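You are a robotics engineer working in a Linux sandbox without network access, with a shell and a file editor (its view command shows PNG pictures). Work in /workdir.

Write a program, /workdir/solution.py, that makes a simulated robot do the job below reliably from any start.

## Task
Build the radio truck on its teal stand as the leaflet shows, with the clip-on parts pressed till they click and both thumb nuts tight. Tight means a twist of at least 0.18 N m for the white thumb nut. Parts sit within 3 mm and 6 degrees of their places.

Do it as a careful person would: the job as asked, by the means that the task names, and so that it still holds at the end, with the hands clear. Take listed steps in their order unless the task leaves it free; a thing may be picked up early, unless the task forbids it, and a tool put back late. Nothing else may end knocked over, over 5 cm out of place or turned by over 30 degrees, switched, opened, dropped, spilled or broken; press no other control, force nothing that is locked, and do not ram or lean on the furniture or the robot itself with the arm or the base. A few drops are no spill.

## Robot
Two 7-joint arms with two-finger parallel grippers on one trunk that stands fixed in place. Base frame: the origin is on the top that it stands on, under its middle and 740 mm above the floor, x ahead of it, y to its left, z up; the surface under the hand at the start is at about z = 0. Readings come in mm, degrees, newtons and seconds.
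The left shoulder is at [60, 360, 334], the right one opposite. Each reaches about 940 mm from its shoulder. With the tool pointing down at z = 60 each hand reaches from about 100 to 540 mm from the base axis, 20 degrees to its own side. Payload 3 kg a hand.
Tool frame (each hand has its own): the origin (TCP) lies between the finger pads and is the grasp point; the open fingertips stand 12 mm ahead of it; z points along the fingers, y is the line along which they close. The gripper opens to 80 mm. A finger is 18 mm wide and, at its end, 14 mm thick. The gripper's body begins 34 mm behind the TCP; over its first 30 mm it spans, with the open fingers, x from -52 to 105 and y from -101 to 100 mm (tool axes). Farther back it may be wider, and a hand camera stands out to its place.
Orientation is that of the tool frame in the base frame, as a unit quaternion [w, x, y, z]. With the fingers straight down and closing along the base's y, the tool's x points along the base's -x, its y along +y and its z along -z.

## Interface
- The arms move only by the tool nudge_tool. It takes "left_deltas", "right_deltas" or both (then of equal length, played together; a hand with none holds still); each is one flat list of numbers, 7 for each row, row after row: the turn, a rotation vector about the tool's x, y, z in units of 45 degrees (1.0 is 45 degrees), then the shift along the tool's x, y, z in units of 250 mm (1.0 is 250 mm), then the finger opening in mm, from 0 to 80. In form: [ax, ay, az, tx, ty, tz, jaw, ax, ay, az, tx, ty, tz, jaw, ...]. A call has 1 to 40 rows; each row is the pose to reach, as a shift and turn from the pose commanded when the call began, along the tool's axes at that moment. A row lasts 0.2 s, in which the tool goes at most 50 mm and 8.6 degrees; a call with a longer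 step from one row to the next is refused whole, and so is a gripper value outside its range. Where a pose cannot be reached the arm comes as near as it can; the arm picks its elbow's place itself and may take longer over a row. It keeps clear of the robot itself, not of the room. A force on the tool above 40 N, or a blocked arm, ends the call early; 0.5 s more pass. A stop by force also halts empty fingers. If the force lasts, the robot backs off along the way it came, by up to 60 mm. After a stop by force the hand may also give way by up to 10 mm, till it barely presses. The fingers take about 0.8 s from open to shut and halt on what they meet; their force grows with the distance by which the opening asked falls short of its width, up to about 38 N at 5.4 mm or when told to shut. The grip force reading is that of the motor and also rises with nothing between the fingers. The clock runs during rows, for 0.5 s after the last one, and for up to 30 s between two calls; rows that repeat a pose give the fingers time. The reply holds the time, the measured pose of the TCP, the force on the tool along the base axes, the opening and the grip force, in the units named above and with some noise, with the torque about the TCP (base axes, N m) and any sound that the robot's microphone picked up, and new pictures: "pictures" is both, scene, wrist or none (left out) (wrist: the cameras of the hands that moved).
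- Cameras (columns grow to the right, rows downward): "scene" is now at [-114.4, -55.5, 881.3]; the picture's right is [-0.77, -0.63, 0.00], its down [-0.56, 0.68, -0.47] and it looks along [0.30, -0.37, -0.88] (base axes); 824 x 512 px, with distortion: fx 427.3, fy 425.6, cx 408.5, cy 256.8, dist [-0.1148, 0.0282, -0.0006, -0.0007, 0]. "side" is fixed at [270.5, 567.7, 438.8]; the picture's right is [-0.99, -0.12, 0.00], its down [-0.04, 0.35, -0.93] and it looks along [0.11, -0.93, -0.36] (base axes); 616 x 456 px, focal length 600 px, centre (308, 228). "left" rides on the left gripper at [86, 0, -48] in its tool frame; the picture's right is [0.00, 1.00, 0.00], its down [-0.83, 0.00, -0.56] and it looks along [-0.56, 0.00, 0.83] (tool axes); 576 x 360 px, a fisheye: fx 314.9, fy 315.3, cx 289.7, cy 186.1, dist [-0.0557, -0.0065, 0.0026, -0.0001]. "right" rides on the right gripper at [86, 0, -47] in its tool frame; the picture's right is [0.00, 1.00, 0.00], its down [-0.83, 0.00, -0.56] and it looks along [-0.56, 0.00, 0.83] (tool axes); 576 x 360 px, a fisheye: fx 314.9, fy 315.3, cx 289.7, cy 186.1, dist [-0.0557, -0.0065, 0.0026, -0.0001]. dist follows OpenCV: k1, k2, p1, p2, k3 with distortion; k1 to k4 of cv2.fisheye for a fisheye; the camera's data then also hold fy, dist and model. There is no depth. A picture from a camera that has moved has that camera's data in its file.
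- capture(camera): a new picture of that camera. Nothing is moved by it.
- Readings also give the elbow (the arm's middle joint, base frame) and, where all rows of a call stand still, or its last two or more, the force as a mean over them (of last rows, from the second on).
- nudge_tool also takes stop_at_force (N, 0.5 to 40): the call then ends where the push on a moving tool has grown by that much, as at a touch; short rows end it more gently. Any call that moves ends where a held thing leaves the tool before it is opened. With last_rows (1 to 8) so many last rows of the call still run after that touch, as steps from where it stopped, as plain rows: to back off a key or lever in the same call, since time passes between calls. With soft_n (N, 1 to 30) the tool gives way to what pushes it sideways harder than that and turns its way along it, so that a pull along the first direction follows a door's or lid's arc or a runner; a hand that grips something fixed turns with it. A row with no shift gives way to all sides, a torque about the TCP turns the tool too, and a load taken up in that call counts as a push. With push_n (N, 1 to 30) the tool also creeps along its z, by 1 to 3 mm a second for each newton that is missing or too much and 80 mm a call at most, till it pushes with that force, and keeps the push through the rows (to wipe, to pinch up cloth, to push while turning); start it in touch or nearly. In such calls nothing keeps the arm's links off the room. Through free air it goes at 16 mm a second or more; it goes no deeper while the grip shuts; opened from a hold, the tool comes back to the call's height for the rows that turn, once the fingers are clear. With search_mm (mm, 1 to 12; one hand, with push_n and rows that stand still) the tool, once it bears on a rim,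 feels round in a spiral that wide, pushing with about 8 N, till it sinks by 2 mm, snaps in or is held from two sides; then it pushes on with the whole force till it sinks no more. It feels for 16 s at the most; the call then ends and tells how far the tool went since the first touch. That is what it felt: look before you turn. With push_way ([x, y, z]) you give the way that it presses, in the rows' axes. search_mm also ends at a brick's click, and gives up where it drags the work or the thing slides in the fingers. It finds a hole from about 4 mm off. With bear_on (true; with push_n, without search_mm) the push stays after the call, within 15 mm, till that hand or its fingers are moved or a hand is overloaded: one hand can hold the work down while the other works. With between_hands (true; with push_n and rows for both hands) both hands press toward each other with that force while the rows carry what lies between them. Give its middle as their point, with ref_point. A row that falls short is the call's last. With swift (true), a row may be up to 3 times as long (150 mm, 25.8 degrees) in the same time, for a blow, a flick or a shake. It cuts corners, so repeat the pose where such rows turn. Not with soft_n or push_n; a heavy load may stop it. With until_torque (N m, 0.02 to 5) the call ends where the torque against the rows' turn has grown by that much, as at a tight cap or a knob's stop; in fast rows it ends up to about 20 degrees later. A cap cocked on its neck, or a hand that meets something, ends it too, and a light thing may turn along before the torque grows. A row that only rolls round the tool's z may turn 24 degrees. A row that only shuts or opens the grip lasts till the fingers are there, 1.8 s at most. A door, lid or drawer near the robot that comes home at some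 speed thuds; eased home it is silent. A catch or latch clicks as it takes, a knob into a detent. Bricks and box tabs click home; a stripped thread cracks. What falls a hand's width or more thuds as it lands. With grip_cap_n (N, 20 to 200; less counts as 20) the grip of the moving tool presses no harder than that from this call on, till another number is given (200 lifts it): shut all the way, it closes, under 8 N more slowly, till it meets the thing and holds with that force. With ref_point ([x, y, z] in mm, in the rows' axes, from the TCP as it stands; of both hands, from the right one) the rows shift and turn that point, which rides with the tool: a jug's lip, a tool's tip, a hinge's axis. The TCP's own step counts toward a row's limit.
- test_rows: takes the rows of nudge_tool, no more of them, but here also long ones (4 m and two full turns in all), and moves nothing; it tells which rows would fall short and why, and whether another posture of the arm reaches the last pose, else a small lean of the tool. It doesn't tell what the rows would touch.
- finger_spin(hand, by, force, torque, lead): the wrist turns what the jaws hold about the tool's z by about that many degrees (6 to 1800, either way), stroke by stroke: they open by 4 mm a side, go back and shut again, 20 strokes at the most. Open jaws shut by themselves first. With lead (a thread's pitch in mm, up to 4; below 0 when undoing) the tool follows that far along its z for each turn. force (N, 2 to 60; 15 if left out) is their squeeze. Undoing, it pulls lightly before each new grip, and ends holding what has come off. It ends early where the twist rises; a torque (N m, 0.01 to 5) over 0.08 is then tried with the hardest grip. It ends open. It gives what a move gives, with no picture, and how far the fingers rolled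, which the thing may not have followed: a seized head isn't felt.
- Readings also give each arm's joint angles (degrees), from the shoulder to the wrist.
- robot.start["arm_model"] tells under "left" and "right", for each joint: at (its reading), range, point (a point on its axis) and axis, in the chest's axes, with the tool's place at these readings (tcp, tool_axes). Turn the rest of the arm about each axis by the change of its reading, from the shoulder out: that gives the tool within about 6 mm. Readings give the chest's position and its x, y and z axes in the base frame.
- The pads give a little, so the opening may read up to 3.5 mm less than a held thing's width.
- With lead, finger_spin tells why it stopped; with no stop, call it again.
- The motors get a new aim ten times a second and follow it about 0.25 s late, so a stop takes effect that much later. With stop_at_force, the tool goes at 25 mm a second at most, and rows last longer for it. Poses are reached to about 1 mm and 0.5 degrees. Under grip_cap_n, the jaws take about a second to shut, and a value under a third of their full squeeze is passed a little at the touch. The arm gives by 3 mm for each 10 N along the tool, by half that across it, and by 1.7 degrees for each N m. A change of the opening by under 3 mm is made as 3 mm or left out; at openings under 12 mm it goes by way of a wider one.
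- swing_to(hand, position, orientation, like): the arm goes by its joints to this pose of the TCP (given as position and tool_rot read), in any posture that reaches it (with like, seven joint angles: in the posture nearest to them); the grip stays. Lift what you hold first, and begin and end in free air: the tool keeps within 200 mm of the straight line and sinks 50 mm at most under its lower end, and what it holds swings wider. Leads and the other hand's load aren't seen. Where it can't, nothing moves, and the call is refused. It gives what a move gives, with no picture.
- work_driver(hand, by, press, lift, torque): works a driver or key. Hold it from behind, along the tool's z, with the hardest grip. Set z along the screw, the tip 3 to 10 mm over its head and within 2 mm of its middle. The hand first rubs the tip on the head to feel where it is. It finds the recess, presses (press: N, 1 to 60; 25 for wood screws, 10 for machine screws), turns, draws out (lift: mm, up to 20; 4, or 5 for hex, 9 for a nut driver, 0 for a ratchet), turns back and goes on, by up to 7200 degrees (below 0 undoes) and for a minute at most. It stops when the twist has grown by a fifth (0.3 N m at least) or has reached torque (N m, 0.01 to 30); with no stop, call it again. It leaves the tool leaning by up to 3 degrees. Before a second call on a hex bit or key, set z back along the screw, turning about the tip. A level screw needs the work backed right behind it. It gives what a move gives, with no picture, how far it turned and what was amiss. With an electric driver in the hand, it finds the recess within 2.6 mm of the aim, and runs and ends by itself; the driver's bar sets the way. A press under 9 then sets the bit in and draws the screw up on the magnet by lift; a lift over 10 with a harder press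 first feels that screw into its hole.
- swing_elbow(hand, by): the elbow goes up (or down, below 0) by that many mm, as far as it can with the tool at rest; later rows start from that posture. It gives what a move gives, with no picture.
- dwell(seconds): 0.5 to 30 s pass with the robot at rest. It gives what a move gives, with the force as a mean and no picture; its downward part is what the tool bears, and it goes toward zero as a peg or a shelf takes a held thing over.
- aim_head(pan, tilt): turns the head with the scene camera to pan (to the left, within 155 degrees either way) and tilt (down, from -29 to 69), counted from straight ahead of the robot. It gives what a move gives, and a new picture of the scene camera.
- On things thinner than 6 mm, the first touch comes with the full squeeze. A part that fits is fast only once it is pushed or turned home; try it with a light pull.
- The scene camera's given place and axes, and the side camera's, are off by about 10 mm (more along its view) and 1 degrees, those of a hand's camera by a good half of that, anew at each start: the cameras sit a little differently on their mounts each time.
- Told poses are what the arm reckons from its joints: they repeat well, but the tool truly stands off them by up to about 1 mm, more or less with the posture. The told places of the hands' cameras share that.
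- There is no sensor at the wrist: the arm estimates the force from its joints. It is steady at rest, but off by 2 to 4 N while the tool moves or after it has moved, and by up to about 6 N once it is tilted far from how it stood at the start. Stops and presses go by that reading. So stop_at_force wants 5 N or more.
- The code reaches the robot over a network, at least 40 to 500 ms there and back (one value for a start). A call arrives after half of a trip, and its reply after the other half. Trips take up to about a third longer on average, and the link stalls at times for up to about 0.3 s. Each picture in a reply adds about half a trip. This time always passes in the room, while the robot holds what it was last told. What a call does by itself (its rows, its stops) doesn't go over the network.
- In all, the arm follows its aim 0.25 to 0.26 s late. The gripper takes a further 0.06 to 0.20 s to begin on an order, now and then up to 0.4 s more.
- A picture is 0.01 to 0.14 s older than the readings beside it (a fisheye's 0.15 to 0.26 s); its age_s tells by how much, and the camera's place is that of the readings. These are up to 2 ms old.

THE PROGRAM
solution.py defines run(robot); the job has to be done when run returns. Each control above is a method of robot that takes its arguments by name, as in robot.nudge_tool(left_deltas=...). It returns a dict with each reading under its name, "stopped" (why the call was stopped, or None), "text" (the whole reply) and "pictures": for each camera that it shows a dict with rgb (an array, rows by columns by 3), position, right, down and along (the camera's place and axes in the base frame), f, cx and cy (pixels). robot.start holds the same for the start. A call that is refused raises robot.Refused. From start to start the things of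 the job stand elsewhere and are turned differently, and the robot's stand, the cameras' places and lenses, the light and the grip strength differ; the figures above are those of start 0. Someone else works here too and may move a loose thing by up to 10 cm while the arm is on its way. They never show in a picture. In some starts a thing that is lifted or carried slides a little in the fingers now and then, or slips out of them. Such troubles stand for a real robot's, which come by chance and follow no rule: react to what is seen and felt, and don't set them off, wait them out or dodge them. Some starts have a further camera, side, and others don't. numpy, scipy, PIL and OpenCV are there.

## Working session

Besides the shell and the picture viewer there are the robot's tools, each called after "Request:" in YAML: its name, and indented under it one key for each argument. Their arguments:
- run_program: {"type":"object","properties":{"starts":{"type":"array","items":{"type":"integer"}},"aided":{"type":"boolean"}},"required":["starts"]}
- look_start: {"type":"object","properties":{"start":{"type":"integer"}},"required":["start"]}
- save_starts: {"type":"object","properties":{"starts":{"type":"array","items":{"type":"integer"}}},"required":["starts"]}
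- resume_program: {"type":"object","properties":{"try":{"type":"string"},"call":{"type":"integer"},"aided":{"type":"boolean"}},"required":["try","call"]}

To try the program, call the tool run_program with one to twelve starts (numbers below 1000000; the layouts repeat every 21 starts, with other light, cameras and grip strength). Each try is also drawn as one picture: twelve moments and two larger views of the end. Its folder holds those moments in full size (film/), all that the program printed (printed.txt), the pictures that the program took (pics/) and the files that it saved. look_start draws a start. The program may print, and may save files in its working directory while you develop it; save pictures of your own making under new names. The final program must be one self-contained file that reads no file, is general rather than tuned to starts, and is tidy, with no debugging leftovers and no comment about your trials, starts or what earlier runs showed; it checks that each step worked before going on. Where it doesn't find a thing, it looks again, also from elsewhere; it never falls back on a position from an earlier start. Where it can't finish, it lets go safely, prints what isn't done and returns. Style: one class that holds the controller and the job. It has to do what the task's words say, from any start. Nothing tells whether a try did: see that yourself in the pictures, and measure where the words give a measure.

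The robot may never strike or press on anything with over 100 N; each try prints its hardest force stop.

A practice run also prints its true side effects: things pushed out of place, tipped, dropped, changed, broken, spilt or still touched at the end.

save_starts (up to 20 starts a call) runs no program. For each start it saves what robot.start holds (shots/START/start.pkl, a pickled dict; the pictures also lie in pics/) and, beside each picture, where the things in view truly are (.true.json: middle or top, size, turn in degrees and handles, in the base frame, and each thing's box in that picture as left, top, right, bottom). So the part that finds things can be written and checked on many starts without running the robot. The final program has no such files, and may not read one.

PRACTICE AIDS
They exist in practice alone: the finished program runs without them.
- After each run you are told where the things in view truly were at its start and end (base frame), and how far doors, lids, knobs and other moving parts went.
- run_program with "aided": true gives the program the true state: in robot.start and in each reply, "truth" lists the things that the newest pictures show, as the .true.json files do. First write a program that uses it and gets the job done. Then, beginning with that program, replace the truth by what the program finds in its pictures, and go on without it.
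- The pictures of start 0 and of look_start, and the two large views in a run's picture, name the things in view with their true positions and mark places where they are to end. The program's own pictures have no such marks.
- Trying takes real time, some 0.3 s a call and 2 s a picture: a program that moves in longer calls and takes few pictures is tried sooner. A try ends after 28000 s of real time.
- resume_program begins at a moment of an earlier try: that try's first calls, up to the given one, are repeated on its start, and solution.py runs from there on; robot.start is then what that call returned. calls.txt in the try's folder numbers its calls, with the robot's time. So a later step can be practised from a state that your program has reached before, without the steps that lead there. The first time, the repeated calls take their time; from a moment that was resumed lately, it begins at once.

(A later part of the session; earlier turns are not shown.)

View /workdir/m1.png

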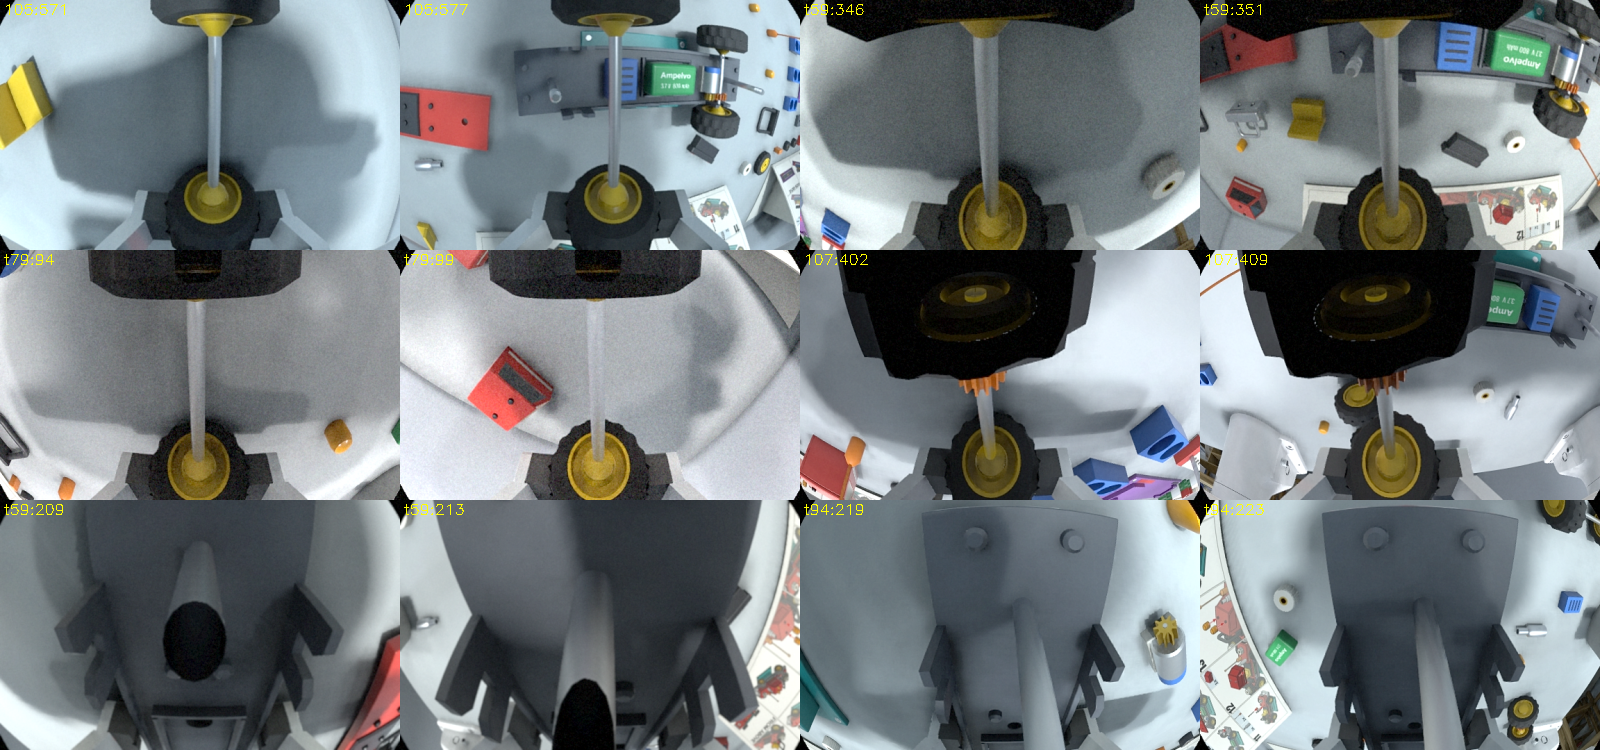

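```bash
cd /workdir; wc -l src/*.py; cat src/75_seat.py
```

```text
   183 src/10_geo.py
   197 src/20_parts.py
   332 src/30_vision.py
   337 src/35_detect.py
   125 src/40_kin.py
   206 src/45_grip.py
   395 src/50_robot.py
   203 src/55_find.py
   234 src/60_plan.py
   146 src/70_handle.py
   228 src/75_seat.py
   130 src/80_job.py
  2716 total

    # ------------------------------------------------------------ pressing

    def plan_touch(self, arm, place, frames, neighbour=PARK, shunned=None):
        """How the arm best brings its shut fingers down to one of the tool frames, given in the place's frame; or None.

        If a point is shunned, the hand leaves room round it for the other one."""
        frames = place @ frames
        relief = make_relief(self.things(), self.fixtures, frames[:, :2, 3])
        costs = room_costs(relief, shift(z=3) @ frames, 0, TOUCHING)[0]
        if shunned is not None:
            points = PALM @ frames[:, :3, :3].transpose(0, 2, 1) + frames[:, None, :3, 3]
            wrists = frames[:, :3, 3] - 207 * frames[:, :3, 2]
            costs += (np.maximum(0, 90 - norm(points[..., :2] - shunned[:2], axis=2).min(1))
                      + np.maximum(0, 175 - norm(wrists[:, :2] - shunned[:2], axis=1)) / 3) / 30
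        plan = self.approach(arm, frames, costs, neighbour=neighbour)
        if plan:
            plan.arm, plan.frame, plan.opening = arm, inv(place) @ plan.goal, 0
        return plan

    def far_post(self, part):
        return -90 * np.sign(part.seat[0, 3]), 0, 65.2

    def plan_steadying(self, part, arm, posture):
        """How the other hand holds the far end of the chassis down while the arm stands in this posture."""
        return self.plan_touch(self.other(arm), part.carrier.frame, touch_frames(self.far_post(part), 3), posture)

    def reach_down(self, plan, goal):
        """Brings the hovering hand's fingertips just over the spot that they are to press."""
        self.set_jaw(plan.arm, plan.opening)
        return (self.glide(plan.arm, shift(z=12) @ goal) and self.glide(plan.arm, shift(z=2) @ goal, rest=2, stop_at_force=12)
                or self.shun(plan.arm, plan))

    def steady(self, part, arm):
        """Rests the other hand on the far post if pressing the part would tip the chassis.

        Gives the (arm, frame) pairs that are to push along with the arm, or None if the other hand can't get there."""
        if part.kind not in OUTBOARD:
            return []
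        plan = self.plan_steadying(part, arm, self.joints(arm))
        self.note("steady", plan and plan.cost)
        goal = plan and shift(*plan.arm.offset) @ plan.goal
        return [(plan.arm, goal)] if plan and self.hover_beside(plan.arm, plan) and self.reach_down(plan, goal) else None

    def push(self, hands, level):
        """Pushes each (arm, frame) down in stages till a click, and eases off. Tells whether the first sank to the level.

        It pushes no harder on a part that stays above the level, or that gives way."""
        clicks = self.clicks()
        for first, last, rows in ((2, 8, 3), (10, 17, 4), (19, 23, 3), (25, 29, 3)):
            forces = np.r_[np.linspace(first, last, rows), last, last]
            reply = self.play([(arm, [shift(*give(goal, force)) @ goal for force in forces]) for arm, goal in hands], stop_at_force=32)
            self.note("pushed", *[x for arm, goal in hands for x in (self.tool(arm)[:3, 3] - goal[:3, 3], self.force(arm)[2])])
            height, borne = self.tool(hands[0][0])[2, 3], max(self.state[arm.name + "_contact_force"][2] for arm, _ in hands)
            firm = hands[0][1][2, 3] - height < 2.2 + last / 12
            if reply["stopped"] or self.clicks() > clicks or borne > 27 or not firm or (height > level and last > 8):
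                break
        self.play([(arm, list(between(arm.aim, shift(z=0.5) @ goal, (0.3, 0.6, 1, 1)))) for arm, goal in hands])
        return firm and height < level

    def peck(self, arm, goal, helpers):
        """Lifts the held part off the studs and winds it lightly down toward the goal. Gives how far above that it bears."""
        shares = np.r_[np.arange(1, 15) / 14, 1, 1]
        heights = np.r_[7, 7, 7, 7, 4.7 - 4.5 * shares]
        circles = np.r_[np.zeros(4), 0.8 * (1 - shares ** 2) * np.exp(16j * shares)]
        frames = [shift(step.real, step.imag, height) @ goal for step, height in zip(circles, heights)]
        frames[:2] = [shift(z=goal[2, 3] + 7 - arm.aim[2, 3]) @ arm.aim] * 2
        along = [(helper, [shift(z=0.35 * (min(height, 5) - 3)) @ rest for height in heights]) for helper, rest in helpers]
        self.play([(arm, frames)] + along, stop_at_force=22)
        return self.tool(arm)[2, 3] - goal[2, 3]

    def feel_for_studs(self, arm, seat, helpers, top):
        """Pecks round the seat with the held part till it sinks well below the top height at which it has borne.

        Gives the tool's frame there, and whether it sank."""
        part, clicks, deepest = arm.load, self.clicks(), (np.inf, None)
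        goals = [shift(*place) @ seat @ turn("z", angle) @ part.grip for place in peck_places() for angle in TWISTS.get(part.kind, (0,))]
        while goals:
            goal = goals.pop(0)
            height = self.peck(arm, goal, helpers)
            top, deepest = max(top, height), min(deepest, (height, goal), key=lambda pair: pair[0])
            if height < top - 1.4 or self.clicks() > clicks:
                break
            if deepest[0] < top - 1.4:
                goals, deepest = [deepest[1]] + goals, (np.inf, None)
        self.note("pecks", "at", untwist(inv(seat) @ self.tool(arm) @ inv(part.grip))[[0, 1, 5]])
        return shift(*self.tool(arm)[:3, 3] - goal[:3, 3]) @ goal, height < top - 1.4

    def clip(self, part, arm, seat, again):
        """Sets the held part on its studs and presses it on. Tells whether it may be let go; None if it can't be pressed at all.

        The first time, the expected height of the studs is trusted; again, only what is felt."""
        clicks, helpers, sunk = self.clicks(), self.steady(part, arm), None
        if helpers is not None or part.kind not in TOPPLING:
            rest, sunk = self.feel_for_studs(arm, seat, helpers or [], -np.inf if again else STUD)
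            if helpers is not None and self.clicks() == clicks:
                sunk = self.push([(arm, rest)] + helpers, np.inf if sunk else (seat @ part.grip)[2, 3] + 1.6)
        self.park(self.other(arm))
        part.home = self.clicks() > clicks
        return part.home or (sunk and part.kind not in TOPPLING)

    def plan_thumbing(self, part):
        plans = []
        for arm in self.arms:
            post = apply(part.carrier.frame, self.far_post(part)) if part.kind in OUTBOARD else None
            plan = self.plan_touch(arm, part.frame, touch_frames(*PRESSES[part.kind]), shunned=post)
            if plan and post is not None:
                helper = self.plan_steadying(part, arm, plan.posture)
                plan.cost += helper.cost if helper else np.inf
            plans += [plan] if plan and np.isfinite(plan.cost) else []
        return min(plans, key=lambda plan: plan.cost, default=None)

    def thumb(self, part):
        """Presses a part that rests on its seat home with the fingertips; if it does not click, it is to be taken off again."""
        plan, clicks = self.plan_thumbing(part), self.clicks()
        if plan and self.hover(plan.arm, plan):
            self.note("thumb", part.kind, plan.arm.name, plan.cost, untwist(plan.frame @ inv(DOWN)))
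            seat = self.sight(part, plan.arm, [self.look(plan.arm)])
            if seat is None:
                return
            goal = seat @ plan.frame
            helpers = self.steady(part, plan.arm) if self.reach_down(plan, goal) else None
            if helpers is not None:
                self.push([(plan.arm, goal)] + helpers, goal[2, 3] + 2.5)
            self.park(self.other(plan.arm))
            self.retreat(plan.arm)
        part.home = self.clicks() > clicks
        if not part.home:
            part.state = "loose"

    # ------------------------------------------------------------ seating parts

    def preview(self, part, plan):
        """Pictures of the seat taken with the empty hand from where it will bring the part, which would hide it."""
        arm, views = plan.arm, []
        if part.kind in HIDING and self.hover(arm, plan.place):
            arm.jaw = plan.width + 2 * plan.slack
            for height in (60, 30, 15):
                self.glide(arm, shift(z=height + ENTRIES.get(part.kind, 4)) @ plan.place.goal)
                views.append(self.look(arm))
        return views

    def align(self, arm, heights, views):
        """Brings the held part down over its seat in stages, looking at both. Gives the seat as it was seen, or None."""
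        part = arm.load
        for stage, height in enumerate(heights):
            views += [self.check_grip(arm)] if stage else []
            seat, options = self.sight(part, arm, views), {"stop_at_force": 10} if height < 20 else {}
            if seat is None or not self.glide(arm, shift(z=height) @ seat @ part.grip, rest=2, **options):
                return None
        return seat

    def sink(self, arm, goal, force=6):
        """Lets the held part gently down to the goal. Gives how far from that it came to rest."""
        self.glide(arm, goal, pace=3, rest=2, stop_at_force=force)
        self.note("sink", self.tool(arm)[:3, 3] - goal[:3, 3], self.force(arm))
        return self.tool(arm)[:3, 3] - goal[:3, 3]

    def lower(self, arm, seat, height):
        """Lets the held part down to this height over its seat, circling where it catches. Tells whether it got there."""
        part, held = arm.load, seat @ arm.load.grip
        for entry, radii in [(ENTRIES[part.kind], (1.5, 2.8, 0))] + [(LEDGE, (1, 1.7, 0))] * (part.kind == "body"):
            level = max(height, entry - 5)
            for radius in radii:
                x, y, caught = self.sink(arm, shift(z=level) @ held)
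                held = shift(*0.7 * np.clip((x, y), -2, 2)) @ held
                if caught < (2.6 if level < 3 else 1.5) and not (level > 3 and self.tipped(part, seat, self.look(arm))):
                    break
                if not radius:
                    return False
                rim = shift(z=max(entry, level + caught) - 1.3)
                self.play([(arm, [rim @ step @ held for step in spiral(radius)])], stop_at_force=15)
        return level == height or any(self.sink(arm, shift(z=height) @ held, force)[2] < most for force, most in ((6, 1.5), (9, 3.5)))

    def tighten(self, arm, part, seat):
        """Spins the nut, which is between the fingers on its thread, down till it is tight."""
        arm.load, part.frame, part.state, turns = None, self.seat_frame(part), "fitted", 0
        rise = arm.aim[2, 3] - (seat @ part.grip)[2, 3]
        for torque in (0.25, 0.25, 0.25, 0.25, 0.2):
            reply = self.call("finger_spin", hand=arm.name, by=720, force=20, torque=torque, lead=PITCH)
            arm.aim, arm.jaw = self.tool(arm), self.state[arm.name + "_gripper_width"]
            turns += reply.get("fingers rolled", 0) / 360
            self.note("spin", turns, untwist(inv(seat) @ arm.aim)[:3])
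            if reply["stopped"]:
                part.home = "twist" in reply["stopped"]
                break
            centre = apply(seat, part.grip[:3, 3]) + [0, 0, max(0, rise - turns * PITCH)]
            self.glide(arm, shift(*centre - arm.aim[:3, 3]) @ arm.aim, rest=2)
        self.set_jaw(arm, part.width + 14)
        self.retreat(arm)

    def retighten(self, part):
        """Takes hold of a nut that is on its post but not yet tight, and spins it on."""
        plan = self.plan_fitting(part)
        if plan and self.hover(plan.arm, plan.place):
            seat, part.grip = self.sight(part, plan.arm, [self.look(plan.arm)]), inv(part.frame) @ plan.place.goal
            self.set_jaw(plan.arm, plan.width + 14)
            if seat is not None and self.glide(plan.arm, shift(z=1.5) @ seat @ part.grip, rest=2, stop_at_force=10):
                self.tighten(plan.arm, part, seat)
                self.inspect(part, [self.look(plan.arm)])

    def deliver(self, part, plan, views):
        """Carries the held part to its place, seats it, presses or screws it home if it can, and lets go."""
        arm, entry, view = plan.arm, ENTRIES.get(part.kind, 4), self.carry(plan)
        if not view:
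            return None
        views.append(view)
        part.grip = part.shape.symmetries[plan.place.index] @ part.grip
        for again in (False, True, True):
            seat = self.align(arm, (entry + 25, entry + 7, entry + 3)[2 * again:], views)
            if seat is None:
                break
            if part.kind in CLIPPED:
                seated = self.clip(part, arm, seat, again)
                if seated is None:
                    break
            else:
                seated = self.lower(arm, seat, THREAD if part.kind == "nut" else 2 if part.kind in AXLES else 0)
            if seated:
                if part.kind == "nut":
                    self.tighten(arm, part, seat)
                else:
                    self.let_go(arm, plan.slack, "fitted", self.seat_frame(part))
                return (part.home and part.kind in CLIPPED) or self.inspect(part, [self.look(arm)])
            self.glide(arm, shift(z=entry + 7) @ seat @ part.grip, pace=6)
            views.append(self.check_grip(arm, knocked=True))
        self.shun(arm, plan.place)
        return self.put_back(plan)
```

```bash
cd /workdir; cat src/70_handle.py
```

```text
    # ------------------------------------------------------------ taking and leaving parts

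    def still_fits(self, part, plan, goal):
        """Whether the planned way down still serves if it leads to this goal."""
        change = max(np.divide(apart(plan.pick.goal, goal), (4, 12)))
        relief = make_relief(self.things(part), self.fixtures, goal[None, :2, 3], plan.pick.slant)
        return change < 1 or (change < 3 and np.isfinite(room_costs(relief, goal, plan.width, [(plan.gap, 1, 0)])[0]))

    def take(self, part, plan):
        """Looks at the part again, grips it as planned and lifts it. Tells whether it hangs in the hand."""
        arm, opening = plan.arm, plan.width + 2 * plan.gap
        part.frame = plan.start
        if not self.hover(arm, plan.pick):
            return False
        arm.jaw = opening
        for height, options in ((40, {}), (0, {"stop_at_force": 12})):
            view = self.look(arm)
            framed = in_picture(view, project(view, apply(part.frame, part.shape.middle[None])), 30).all()
            if (framed or not height) and not self.check_place(part, [view]):
                return False
            goal = part.frame @ plan.hold
            if not self.still_fits(part, plan, goal):
                self.note("replan", apart(plan.pick.goal, goal))
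                return False
            if not self.glide(arm, shift(*height * arm.slant, height) @ goal, rest=2, **options):
                return self.shun(arm, plan.pick)
        width = self.set_jaw(arm, 0)
        miss = untwist(inv(goal) @ self.tool(arm))
        self.note("shut", width, plan.width, self.state[arm.name + "_grasp_force"], miss)
        if not -2 < plan.width - width < (24 if part.kind in AXLES else 4):
            self.set_jaw(arm, opening)
            part.views = []
            if width < 2:
                part.state = "lost"
                self.phantoms.append((part.kind, part.frame))
            else:
                self.check_place(part, self.look_closely(part))
            return self.shun(arm, plan.pick)
        part.grip, part.width = plan.hold @ twist(miss * [1, 0, 1, 0, 1, 0]), plan.width
        part.state, part.home, part.squeezed, arm.load = "held", False, width, part
        part.marks = imprint(self.look(arm), part.shape, arm.aim @ inv(part.grip), self.truck())
        plan.pick.goal = self.draw_out(arm) @ goal
        plan.start = plan.pick.goal @ inv(plan.hold)
        self.retreat(arm)
        return True

    def draw_out(self, arm):
        """If the part just gripped lies on the table under the truck, draws it out by the shortest way. Gives that shift."""
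        part, spot = arm.load, arm.aim[None, :2, 3]
        points = apply(inv(part.grip), thinned_points(part.shape.skin, 4))
        steps = np.array([shift(x, y, 2) for x in range(-72, 73, 6) for y in range(-72, 73, 6)])
        if apply(arm.aim, points)[:, 2].min() < 10:
            spots, finger = np.vstack([spot - part.shape.radius, spot + part.shape.radius]), FINGER + [0, part.width / 2, 0]
            under = headroom(make_relief(self.truck(), self.easel, spots), steps @ arm.aim, points, 3) < -1
            if under[len(steps) // 2]:
                points = np.vstack([points, finger, finger * [1, -1, 1]])
                hemmed = headroom(make_relief(self.things(), self.fixtures, spots), steps @ arm.aim, points, 3) < -1
                step = steps[np.argmin(norm(steps[:, :2, 3], axis=1) + 200 * under + 30 * hemmed)]
                self.note("draw out", step[:2, 3])
                self.glide(arm, shift(z=2) @ arm.aim)
                self.glide(arm, shift(*step[:2, 3]) @ arm.aim, pace=8, stop_at_force=12)
        return shift(*arm.aim[:2, 3] - spot[0])

    def let_go(self, arm, slack, state, frame):
        part, arm.load = arm.load, None
        part.frame, part.state, part.views = frame, state, []
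        for opening in np.r_[np.arange(self.state[arm.name + "_gripper_width"] + 6, part.width + 1, 4), part.width + 2 * slack]:
            self.set_jaw(arm, opening)
        if state == "fitted":
            self.step_clear(arm, part)
        self.retreat(arm)

    def step_clear(self, arm, part):
        """Slides the open fingers along the part just let go and opens them further, if that takes them away from
        what else is near; even a light rub would lift the truck with them."""
        lengths, widths, here = np.array([[0], [2], [-2], [4], [-4]]), arm.jaw + np.array([0, 6]), part.frame @ part.grip
        steps = np.array([[shift(*length * unit(np.cross(here[:3, 1], [0, 0, 1])))] * 2 for length in lengths])
        costs = abs(lengths) / 6 + [0, -0.2 if arm.jaw < min(part.width + 6, 74) else np.inf]
        for things, margins in ((self.things(part), (4, 3, 2, 1, 0)), (self.things(), (0,))):
            relief = make_relief(things, self.fixtures, here[None, :2, 3])
            costs = costs + room_costs(relief, steps @ here, widths, [(0, margin, -margin) for margin in margins])[0]
        step, wider = np.unravel_index(costs.argmin(), costs.shape)
        self.note("clear", lengths[step, 0], wider, costs.ravel())
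        if step:
            self.glide(arm, steps[step, 0] @ arm.aim, pace=2)
        if wider:
            self.set_jaw(arm, widths[1])

    def set_down(self, arm, goal):
        """Lowers the held part till it bears on the table, at the goal at the latest. Tells whether the arm reaches so far."""
        self.glide(arm, shift(*25 * arm.slant, 25) @ goal, stop_at_force=20)
        self.glide(arm, shift(z=-0.5) @ goal, rest=2, stop_at_force=9)
        return bool(self.state["stopped"]) or self.tool(arm)[2, 3] < goal[2, 3] + 6

    def put_back(self, plan):
        """Returns the held part to where it was taken from or, if no way leads there, puts it down."""
        arm = plan.arm
        self.note("put back")
        if any(self.hover(arm, plan.pick) for _ in range(3)):
            return self.let_go(arm, plan.gap, "loose" if self.set_down(arm, plan.pick.goal) else "lost", plan.start)
        return self.put_down(arm)

    def put_down(self, arm):
        """Leaves the held part on whatever lies under the hand."""
        frame, arm.top = arm.aim @ inv(arm.load.grip), arm.aim[2, 3]
        self.glide(arm, shift(z=-apply(frame, arm.load.shape.corners)[:, 2].min()) @ arm.aim, pace=10, stop_at_force=8)
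        self.let_go(arm, 4, "lost", arm.aim @ inv(arm.load.grip))

    def carry(self, plan):
        """Brings the held part over its planned place and gives a picture from there; puts it back if that fails or it has slid far."""
        arm, part = plan.arm, plan.arm.load
        if self.hover(arm, plan.place):
            view = self.check_grip(arm)
            distance, angle = apart(part.grip, plan.hold)
            if distance < 8 and angle < 12 and (part.kind in AXLES or abs(view.opening - part.squeezed) < 2.5):
                return view
        self.shun(arm, plan.pick)
        return self.put_back(plan)

    def drag(self, part, plan):
        """Pinches the part or rests on it, and draws it along the table. It may turn or lag, so it then counts as lost."""
        arm = plan.arm
        if self.hover(arm, plan) and self.check_place(part, [self.look(arm)]) and self.reach_down(plan, plan.goal):
            self.sink(arm, shift(z=0 if plan.pinches else -4) @ plan.goal)
            start = shift(*give(arm.aim, 0 if plan.pinches else 5)) @ arm.aim
            arm.jaw = 0 if plan.pinches else arm.jaw
            self.glide(arm, start, rest=1)
            self.note("drag", part.kind, plan.step[:2, 3], self.force(arm))
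            self.glide(arm, plan.step @ start, pace=5, stop_at_force=20)
            self.note("dragged", arm.aim[:3, 3] - start[:3, 3], self.force(arm))
            part.frame, part.state = shift(*(arm.aim - start)[:2, 3]) @ part.frame, "lost"
            if plan.pinches:
                self.set_jaw(arm, plan.opening)
        self.retreat(arm)

    def move(self, part, plan):
        """Sets the part down elsewhere. One that was turned over may have toppled, so it then counts as lost."""
        if not (self.take(part, plan) and self.carry(plan)):
            return
        if self.set_down(plan.arm, plan.target @ part.grip):
            turned = plan.rest[2, :3] @ plan.start[2, :3] < 0.9
            self.let_go(plan.arm, plan.slack, "lost" if turned else "loose", plan.rest)
        else:
            self.shun(plan.arm, plan.place)
            self.put_back(plan)
```

```bash
cd /workdir; cat src/80_job.py; cat src/45_grip.py
```

```text
    # ------------------------------------------------------------ the job

    def shift_aside(self, part, better_than=np.inf, shunned=None):
        """Moves the part to a better spot, or else one that blocks it, or else drags it. Tells whether anything was tried."""
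        plan, action = self.plan_shift(part, shunned), self.move
        if plan is None and better_than == np.inf:
            other = not shunned and self.blocker(part)
            if other and self.shift_aside(other, shunned=part):
                return True
            plan, action = self.plan_drag(part), self.drag
        elif plan and plan.after > better_than:
            return False
        if plan:
            self.note("shift", part.kind, plan.arm.name, plan.cost, *((plan.after, plan.rest[:2, 3]) if action == self.move else ()))
            self.attempt(action, part, plan)
        return bool(plan)

    def ready(self, part):
        """Shifts parts till this one can go straight to its seat, and gives the plan for that, or None."""
        for _ in range(6):
            if part.state != "loose":
                break
            plan = self.plan_fitting(part)
            if (plan and plan.cost < 2.6) or not self.shift_aside(part, plan.cost - 0.8 if plan else np.inf):
                return plan
        return None

    def clear_site(self):
        """Moves away the parts that the truck would cover or hem in."""
        for part in sorted(self.parts[1:], key=lambda each: each.state == "loose" and -apply(each.frame, each.shape.corners)[:, 2].max()):
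            for _ in range(4):
                if part.state != "loose" or self.truck_distance(part) > 110:
                    break
                plan = self.plan_fitting(part) if self.truck_distance(part) > (70 if part.kind == "aerial" else 12) else None
                if plan and plan.cost < 3:
                    break
                before = part.frame
                if not self.shift_aside(part, plan.cost - 0.8 if plan else np.inf) or (plan and apart(before, part.frame)[0] > 30):
                    break

    def choose_twin(self, part):
        """Of two like parts that are still to be fitted, makes the handier one the part."""
        twin = next((each for each in self.parts[part.step + 1:] if each.kind == part.kind), None)
        if twin and twin.state == part.state == "loose":
            costs = []
            for _ in range(2):
                costs.append(sum(plan.cost if plan else 6 for plan in map(self.plan_fitting, (part, twin))))
                if len(costs) == 1 or costs[1] > costs[0]:
                    part.frame, part.views, twin.frame, twin.views = twin.frame, twin.views, part.frame, part.views

    def attempt(self, action, *arguments):
        """Carries an action out, and then looks for the parts that have slipped or gone missing on the way."""
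        known = [part for part in self.parts if part.state != "lost"]
        try:
            action(*arguments)
        except InterruptedError as slip:
            print(slip)
        for part in known:
            if part.state == "lost":
                self.seek(part)

    def advance(self, part):
        """Does what is next for a part that is not yet home."""
        if part.state == "lost":
            return self.seek(part)
        if part.state == "fitted":
            return self.retighten(part) if part.kind == "nut" else self.thumb(part)
        self.choose_twin(part)
        plan = self.ready(part)
        if plan:
            self.note("==", part.kind, plan.arm.name, plan.cost, untwist(plan.hold @ inv(DOWN)).round().astype(int).tolist(),
                      plan.gap, plan.slack, [int(np.degrees(np.arccos(-way.goal[2, 2]))) for way in (plan.pick, plan.place)])
            views, before = self.preview(part, plan), self.parts[:part.step]
            for each in before if part.kind == "body" and views and self.truck_distance(part) > 0 else ():
                if each.kind in AXLES + ("battery",):
                    self.inspect(each, views)
            if all(each.home for each in before) and self.take(part, plan):
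                self.deliver(part, plan, views)
        elif part.state == "loose":
            self.note("no plan", part.kind, part.frame[:3, 3], part.frame[2, :3])
            views = self.look_closely(part)
            self.check_place(part, views)
            self.review(views)

    def assemble(self):
        """Fits the parts in the leaflet's order, till all are home or one has failed too often."""
        for part in iter(lambda: next((each for each in self.parts if not each.home), None), None):
            part.tries += 3 if part.state == "lost" else 1
            if part.tries > 12:
                break
            self.attempt(self.advance, part)
            if self.suspect:
                self.attempt(self.check_truck)
            for each in self.parts:
                if each.state == "riding" and each.carrier.home:
                    each.state, each.frame = "fitted", self.seat_frame(each)

    def prepare(self):
        """Finds the parts and clears the site. Tells whether there is a stand to build on."""
        if not self.find_stand():
            return False
        self.take_stock()
        for part in self.parts:
            if part.state == "lost":
                self.seek(part)
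        self.clear_site()
        return True

    def build(self):
        try:
            if self.prepare():
                self.assemble()
        except Exception as error:
            print(f"The work had to stop: {error!r}")
            self.note("CRASH", __import__("traceback").format_exc()[-1500:])
        self.finish()

    def finish(self):
        """Puts down what is still held, takes the hands clear and says what is not done."""
        for arm in self.arms:
            if arm.load:
                self.attempt(self.put_down, arm)
            self.park(arm)
        missing = [kind for step, (kind, _, _) in enumerate(STEPS) if step >= len(self.parts) or not self.parts[step].home]
        print("Not fitted: " + ", ".join(missing) if missing else "The truck is built.")


def run(robot):
    TruckBuilder(robot).build()


# ---------------------------------------------------------------- ways to hold a part, and room for the hand

AXES = {"x": turn("z", 90), "y": np.eye(4), "z": turn("x", 90), "xz": turn("y", 43) @ turn("z", 90)}
# Where the pads may pinch a part: the point between them, the axis along which they close, the width there and a cost.
PINCHES = {
    "chassis": [((x, 0, 7), "y", 51.8, 0.1 + abs(x) / 120) for x in (0, -20, 20, -36, 36, -48, 48)]
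               + [((s * 104, 0, 6), "y", 51.8, 2.5) for s in BOTH] + [((s * 90, 0, 45), "x", 5.8, 3) for s in BOTH]
               + [((0, s * 20, 6.3), "z", 12.6, 0.5) for s in BOTH],
    "motor": [((3, 3.4, 13), "y", 32.4, 0.2), ((-3, 3.4, 13), "y", 32.4, 0.2), ((0, 3.4, 8), "y", 32.4, 0.6)]
             + [((0, y, 13), "x", 16.8, abs(y - 1) / 15) for y in (1, -7, 8)] + [((0, 0, 9.8), "z", 19.6, 0.5)],
    "battery": [((x, 0, 11), "y", 26.2, abs(x) / 40) for x in (0, -10, 10)] + [((10, 0, 5), "y", 26.2, 0.6)]
               + [((0, y, 11), "x", 45.2, 0.2 + y / 20) for y in (0, 7)] + [((0, 3, 8.3), "z", 15.8, 0.4)],
    "receiver": [((0, 0, 10), "y", 31.6, 0), ((0, 0, 10), "x", 21.6, 0.1), ((0, 8, 11), "x", 21.6, 0.5)]
                + [((5, 0, z), "y", 31.6, 0.5) for z in (5, 11)] + [((0, 0, 8), "z", 16, 0.4)],
    "geared axle": [((0, s * 43, 0), "x", 55.2, 0) for s in BOTH],
    "plain axle": [((0, 43, 0), "x", 55.2, 0)],
    "bumper": [((-4, 0, 7), "y", 57.6, 0.3), ((-10, 0, 7), "y", 57.6, 0.2), ((4, 0, 7), "y", 52, 0), ((-11, 0, 3), "y", 57.6, 0.6)]
              + [((-4.2, y, 7), "x", 24.3, 0.4) for y in (-17, 0, 17)] + [((-4, 0, 6.2), "z", 12.4, 0.4)],
    "bull bar": [((10, 0, 7), "y", 57.2, 0.2), ((-4, 0, 5), "y", 51.8, 0), ((12.8, 0, 22), "y", 39.2, 0.8)]
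                + [((4.4, y, 5), "x", 24.8, 0.5) for y in (-17, 0, 17)] + [((12.8, 0, 18.9), "z", 37.8, 0.6), ((-3, 0, 4), "z", 8, 0.5)],
    "body": [((x, 0, 10), "y", 55.4, abs(x - 10) / 120) for x in (10, -10, 30, -30)] + [((55, 0, 24), "y", 55.4, 0.4)]
            + [((20, s * 20, 10.2), "z", 10.5, 0.6) for s in BOTH],
    "spare wheel": [((0, 0, 10), "y", 53.6, 0), ((12, 0, 9), "z", 18, 0.5)],
    "nut": [((0, 0, 8), "y", 25.8, 0), ((3, 0, 6.8), "z", 13.6, 0.4)],
    "roll bar": [((0, 0, z), "y", 50.6, cost) for z, cost in ((30, 0), (38, 0.1), (46, 0.3))] + [((0, 0, 5), "y", 53.6, 0.5)]
                + [((0, 18, 5), "x", 17.6, 1), ((0, 22, 33), "y", 6.6, 1.2), ((2, 0, 4), "z", 7.9, 0.3)],
    "seat": [((0, 0, 8), "y", 33.8, 0), ((-8, 0, 18), "y", 33.4, 0.6), ((0, 0, 7), "x", 25.8, 0.8)]
            + [((0, y, 7), "x", 25.8, 1) for y in (-11, 11)] + [((7, 0, 5.8), "z", 11.6, 0.5), ((-1, 0, 16), "xz", 42.2, 0.6)],
    "exhaust": [((0, 0, z), "y", 14, cost) for z, cost in ((17, 0), (23, 0.1), (10, 0.2))] + [((0, 0, 21), "z", 41.9, 0.8)],
    "aerial": [((0, 0, 86), "y", 5.8, 3), ((0, 0, 11), "y", 13.8, 0), ((0, 0, 15), "y", 13.8, 0.3)],
    "cab": [((x, 0, z), "y", 53.6, cost) for x in (0, -8) for z, cost in ((28, 0), (36, 0.1))] + [((0, 0, 17), "x", 69.4, 0.8)],
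    "beacon": [((0, 0, 8), "y", 14.6, 0), ((0, 0, 4), "y", 14.6, 0.6), ((0, 0, 7.7), "z", 15.4, 0.5)],
}
# Parts that are held by a soft tyre, which gives by up to 20 mm in the grip.
AXLES = ("geared axle", "plain axle")
# Where the fingertips may press a part home: the point, and the radius of a small top there.
PRESSES = {
    "motor": ((0, 1, 19.6), 0), "receiver": ((0, 0, 16), 0), "bumper": ((-1, 0, 12), 0), "bull bar": ((12.8, 0, 37.8), 0),
    "roll bar": ((0, 0, 58.3), 0), "seat": ((6, 0, 11.6), 0), "exhaust": ((0, 0, 41.9), 4), "aerial": ((0, 0, 91.2), 3),
    "cab": ((-14, 0, 48.3), 0), "beacon": ((0, 0, 15.4), 6),
}
# The gap on each side of the part, the margin round the fingers, and what so little room costs.
TAKING = ((8, 5, 0), (6, 3, 0.15), (4, 2, 0.5), (3, 1, 1.2))
LEAVING = ((4, 3, 0), (2.5, 2, 0.2), (2, 0, 1.0))
TOUCHING = ((0, 3, 0), (0, 1, 0.6))
STEEPEST = 75


def thinned(solids, spacing):
    shape = make_shape(solids, spacing)
    return np.vstack([shape.edges, thinned_points(shape.skin, spacing)])


FINGER = thinned(hand_solids(0)[2:4], 4.5)
PALM = thinned(hand_solids(0)[4:6] + hand_solids(0)[7:], 12)


def make_holds(kind, shape):
    """The tool frames, in the part's frame, at which the hand can hold it, with their widths, costs and bearings."""
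    holds = []
    for point, axis, width, cost in PINCHES[kind]:
        hand = make_hull(hand_solids(width + 2))
        hand.planes[hand.first[4]:, 3] -= 7 if kind == "aerial" else 2
        for flip, lean in np.ndindex(2, 45):
            angle = (lean * 8 + 180) % 360 - 180
            for side, depth in [(side, depth) for side in (0, -4.5, 4.5) for depth in (4, 7, 9.5)]:
                frame = shift(*point) @ AXES[axis] @ turn("z", 180 * flip) @ DOWN @ turn("y", angle) @ shift(side, 0, -depth)
                bearing = list(AXES).index(axis) * 90 + flip * 45 + lean
                holds.append((frame, width, cost + abs(side) / 25 + (depth - 4) ** 2 / 70, bearing, hand))
    frames, widths, costs, bearings, hands = zip(*holds)
    return Record(frames=np.array(frames), widths=np.array(widths), costs=np.array(costs), bearings=np.array(bearings),
                  hands=hands, shape=shape)


def touch_frames(points, radius, yaws=12, angles=range(-45, 46, 9)):
    """The tool frames at which the shut fingers rest on these points: a small top under one fingertip, else their low edge."""
    leaning = [shift(z=radius * np.tan(np.radians(abs(angle)))) @ DOWN @ turn("y", angle)
               @ shift(*(0, 6) if radius else (8.5 * np.sign(angle), 0), -12) for angle in angles]
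    places = np.array([shift(*point) for point in np.atleast_2d(points)])
    return (places[:, None, None] @ spins("z", yaws)[:, None] @ leaning).reshape(-1, 4, 4)


def loose_holds(skin, centre, radius):
    """Sets of tool frames for dragging a part, with the widths between the fingers and the room that these need:
    round it from any side, then on a low top near its middle with the shut fingers or with one open finger."""
    frames = touch_frames(centre * [1, 1, 0] + [0, 0, 3], 0, 36, range(-40, 41, 8))
    yield frames, 2 * abs(frames[:, :3, 1] @ (skin - centre).T).max(1), TAKING
    tops = skin[np.argsort(-skin[:, 2])]
    tops = tops[np.unique(((tops - centre)[:, :2] * 3 / radius).round(), axis=0, return_index=True)[1]]
    tops = tops[np.argsort(norm((tops - centre)[:, :2], axis=1) + 0.6 * tops[:, 2])]
    for points in (tops[:2], tops[1:16]):
        frames = touch_frames(points, 0, 72, range(-60, 61, 3))
        yield frames, 0, TOUCHING
        for (aside, roll), s in product(((47, 0), (53, 24), (53, 38)), BOTH):
            yield frames @ shift(z=12) @ turn("x", -s * roll) @ shift(0, s * aside, -12), 80, TOUCHING


def give(frame, force):
    """How far beyond the frame the tool has to aim to push down with that force; the arm is softest along the tool."""
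    return 0.26 * force * ([0, 0, -1] - frame[2, 2] * frame[:3, 2])


def peck_places():
    """Level shifts that cover the doubt about where the studs are, from the middle out and now and then back there."""
    def ring(radius, first, step):
        return [radius * turn("z", angle)[:3, 0] for angle in range(first, 360, step)]

    middle = [np.zeros(3)]
    return middle + ring(1.6, 0, 120) + middle + ring(1.6, 60, 120) + ring(2.8, 30, 60) + ring(3.2, 0, 60) + middle


def drops_back(shape, pose, axis, angles):
    """Whether a part that is leant out of a resting pose about one of its axes is still rising through these angles."""
    ups = [pose[2, :3] @ twist(np.r_[0, 0, 0, unit(axis) * angle])[:3, :3] for angle in angles]
    return (np.diff(((shape.centre - shape.corners) @ np.transpose(ups)).max(0)) > 0).all()


def rests_firmly(shape, pose):
    return all(drops_back(shape, pose, axis, (7, 9)) for axis in spins("z", 12)[:, 0, :3] @ pose[:3, :3])


def leans(shape, starts, pose):
    """Turns that leave a part, brought from one of the starts, short of the resting pose, into which it will then drop back."""
    found = {0: np.eye(4)}
    for axis in np.cross(starts[:, 2, :3], pose[2, :3]) if (starts[:, 2, :3] @ pose[2, :3]).max() < 0.8 else ():
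        for angle in (12, 24, 36) if abs(unit(axis)[:2]).max() > 0.995 else ():
            if drops_back(shape, pose, axis, (angle, angle + 10, angle + 12)):
                found[(*unit(axis).round(), angle)] = twist(np.r_[0, 0, 0, unit(axis) * angle])
    return list(found.values())


def hold_fits(holds, index):
    """Whether the shut hand touches the part with its pads alone."""
    return depths(holds.hands[index], apply(inv(holds.frames[index]), holds.shape.skin)).min() > 0


def make_relief(things, fixtures, spots, slant=np.zeros(2)):
    """The height of the fixtures and of the (shape, frame) things over each mm of the table round the spots.

    Heights are taken along lines that lean by the slant (mm aside for each mm up)."""
    reach = 190 + 200 * abs(slant)
    low = spots.min(0) - reach
    size = ((spots.max(0) + reach - low) // 4 + 1).astype(int)
    origins = np.c_[low + 2 + 4 * np.mgrid[:size[0], :size[1]].reshape(2, -1).T + 220 * slant, np.full(size.prod(), 220)]
    tops = []
    for batch in np.array_split(origins, len(origins) // 5000 + 1):
        enter, leave = cast(fixtures, batch, -np.r_[slant, 1][None])
        tops.append(np.where((enter < leave) & (leave > 0), np.maximum(220 - enter, 0), 0))
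    heights, barred = (np.kron((np.vstack(tops) * chosen).max(1).reshape(size), np.ones((4, 4))).astype(np.float32)
                       for chosen in (fixtures.colours != "barred", fixtures.colours == "barred"))
    for shape, frame in things:
        points = apply(frame, np.vstack([shape.skin, shape.edges]))
        cells = (points[:, :2] - points[:, 2:] * slant - low).astype(int)
        inside = ((cells >= 0) & (cells < heights.shape)).all(1)
        np.maximum.at(heights, tuple(cells[inside].T), points[inside, 2])
    return Record(low=low, slant=slant, heights=cv2.morphologyEx(heights, cv2.MORPH_CLOSE, np.ones((3, 3))), barred=barred, widened={})


def headroom(relief, frames, points, margin):
    """For each frame, how high its lowest points stay over all that lies within the margin of them."""
    if margin not in relief.widened:
        kernel = cv2.getStructuringElement(cv2.MORPH_ELLIPSE, (2 * margin + 1,) * 2)
        relief.widened[margin] = np.maximum(cv2.dilate(relief.heights, kernel), relief.barred)
    shear = shift(*-relief.low)[:3]
    shear[:2, 2] = -relief.slant
    points, rooms = np.c_[points, np.ones(len(points))].T.astype(np.float32), []
    for batch in np.array_split((shear @ frames).astype(np.float32), len(frames) // 200 + 1):
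        x, y, z = batch.transpose(1, 0, 2) @ points
        rooms.append((z - relief.widened[margin][x.astype(np.int32), y.astype(np.int32)]).min(1))
    return np.concatenate(rooms)


def tilt_costs(rows, lean, skew=0.45):
    """From the z rows of tool frames, what it costs that the tool leans; inf where that is by more than lean,
    where its fingers would close along a slope steeper than skew, or where it would touch the table."""
    tilts = np.degrees(np.arccos(np.clip(-rows[..., 2], -1, 1)))
    lowest = (rows @ np.array([(-9, 0, 12, 1), (9, 0, 12, 1), (92, 0, -43, 1), (-53, 0, -40, 1)]).T).min(-1)
    return np.where((tilts < lean) & (abs(rows[..., 1]) < skew) & (lowest > 0.9), (tilts / 50) ** 2, np.inf)


def least_costs(holds, frames, costs, lean):
    """For each hold, the least that it can cost at one of the part's frames."""
    order = np.argsort(np.broadcast_to(costs, len(frames)))
    chosen = order[np.unique(frames[order, 2].round(3) + 0.0, axis=0, return_index=True)[1]]
    return (tilt_costs(frames[chosen, 2] @ holds.frames, lean) + np.broadcast_to(costs, len(frames))[chosen]).min(1)


def room_costs(relief, frames, widths, levels, lean=STEEPEST, skew=0.45):
    """For a hand let down from above to each frame: what its room costs (inf if it has none), and the gap to open by."""
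    size, widths = frames.shape[:-2], np.broadcast_to(widths, frames.shape[:-2]).ravel()
    frames = frames.reshape(-1, 4, 4)
    costs, gaps = np.full(len(frames), np.inf), np.zeros(len(frames))
    tilts = tilt_costs(frames[:, 2], lean, skew)
    chosen = np.flatnonzero(np.isfinite(tilts))
    for gap, margin, cost in levels:
        gaps[chosen] = np.minimum(gap, 39.8 - widths[chosen] / 2)
        aside = (widths[chosen] / 2 + gaps[chosen])[:, None, None] * (shift(y=1) - np.eye(4))
        room = np.minimum(*(headroom(relief, frames[chosen] @ (np.eye(4) + s * aside), FINGER * [1, s, 1], margin) for s in BOTH))
        costs[chosen[room > 0.9]] = cost + np.maximum(0, 2.5 - room[room > 0.9]) / 6
        chosen = chosen[room <= 0.9]
    chosen = np.flatnonzero(np.isfinite(costs))
    room = headroom(relief, frames[chosen], PALM, 8)
    costs[chosen] += np.where(room > 3, np.maximum(0, 12 - room) / 18, np.inf)
    return (costs + tilts).reshape(size), gaps.reshape(size)
```

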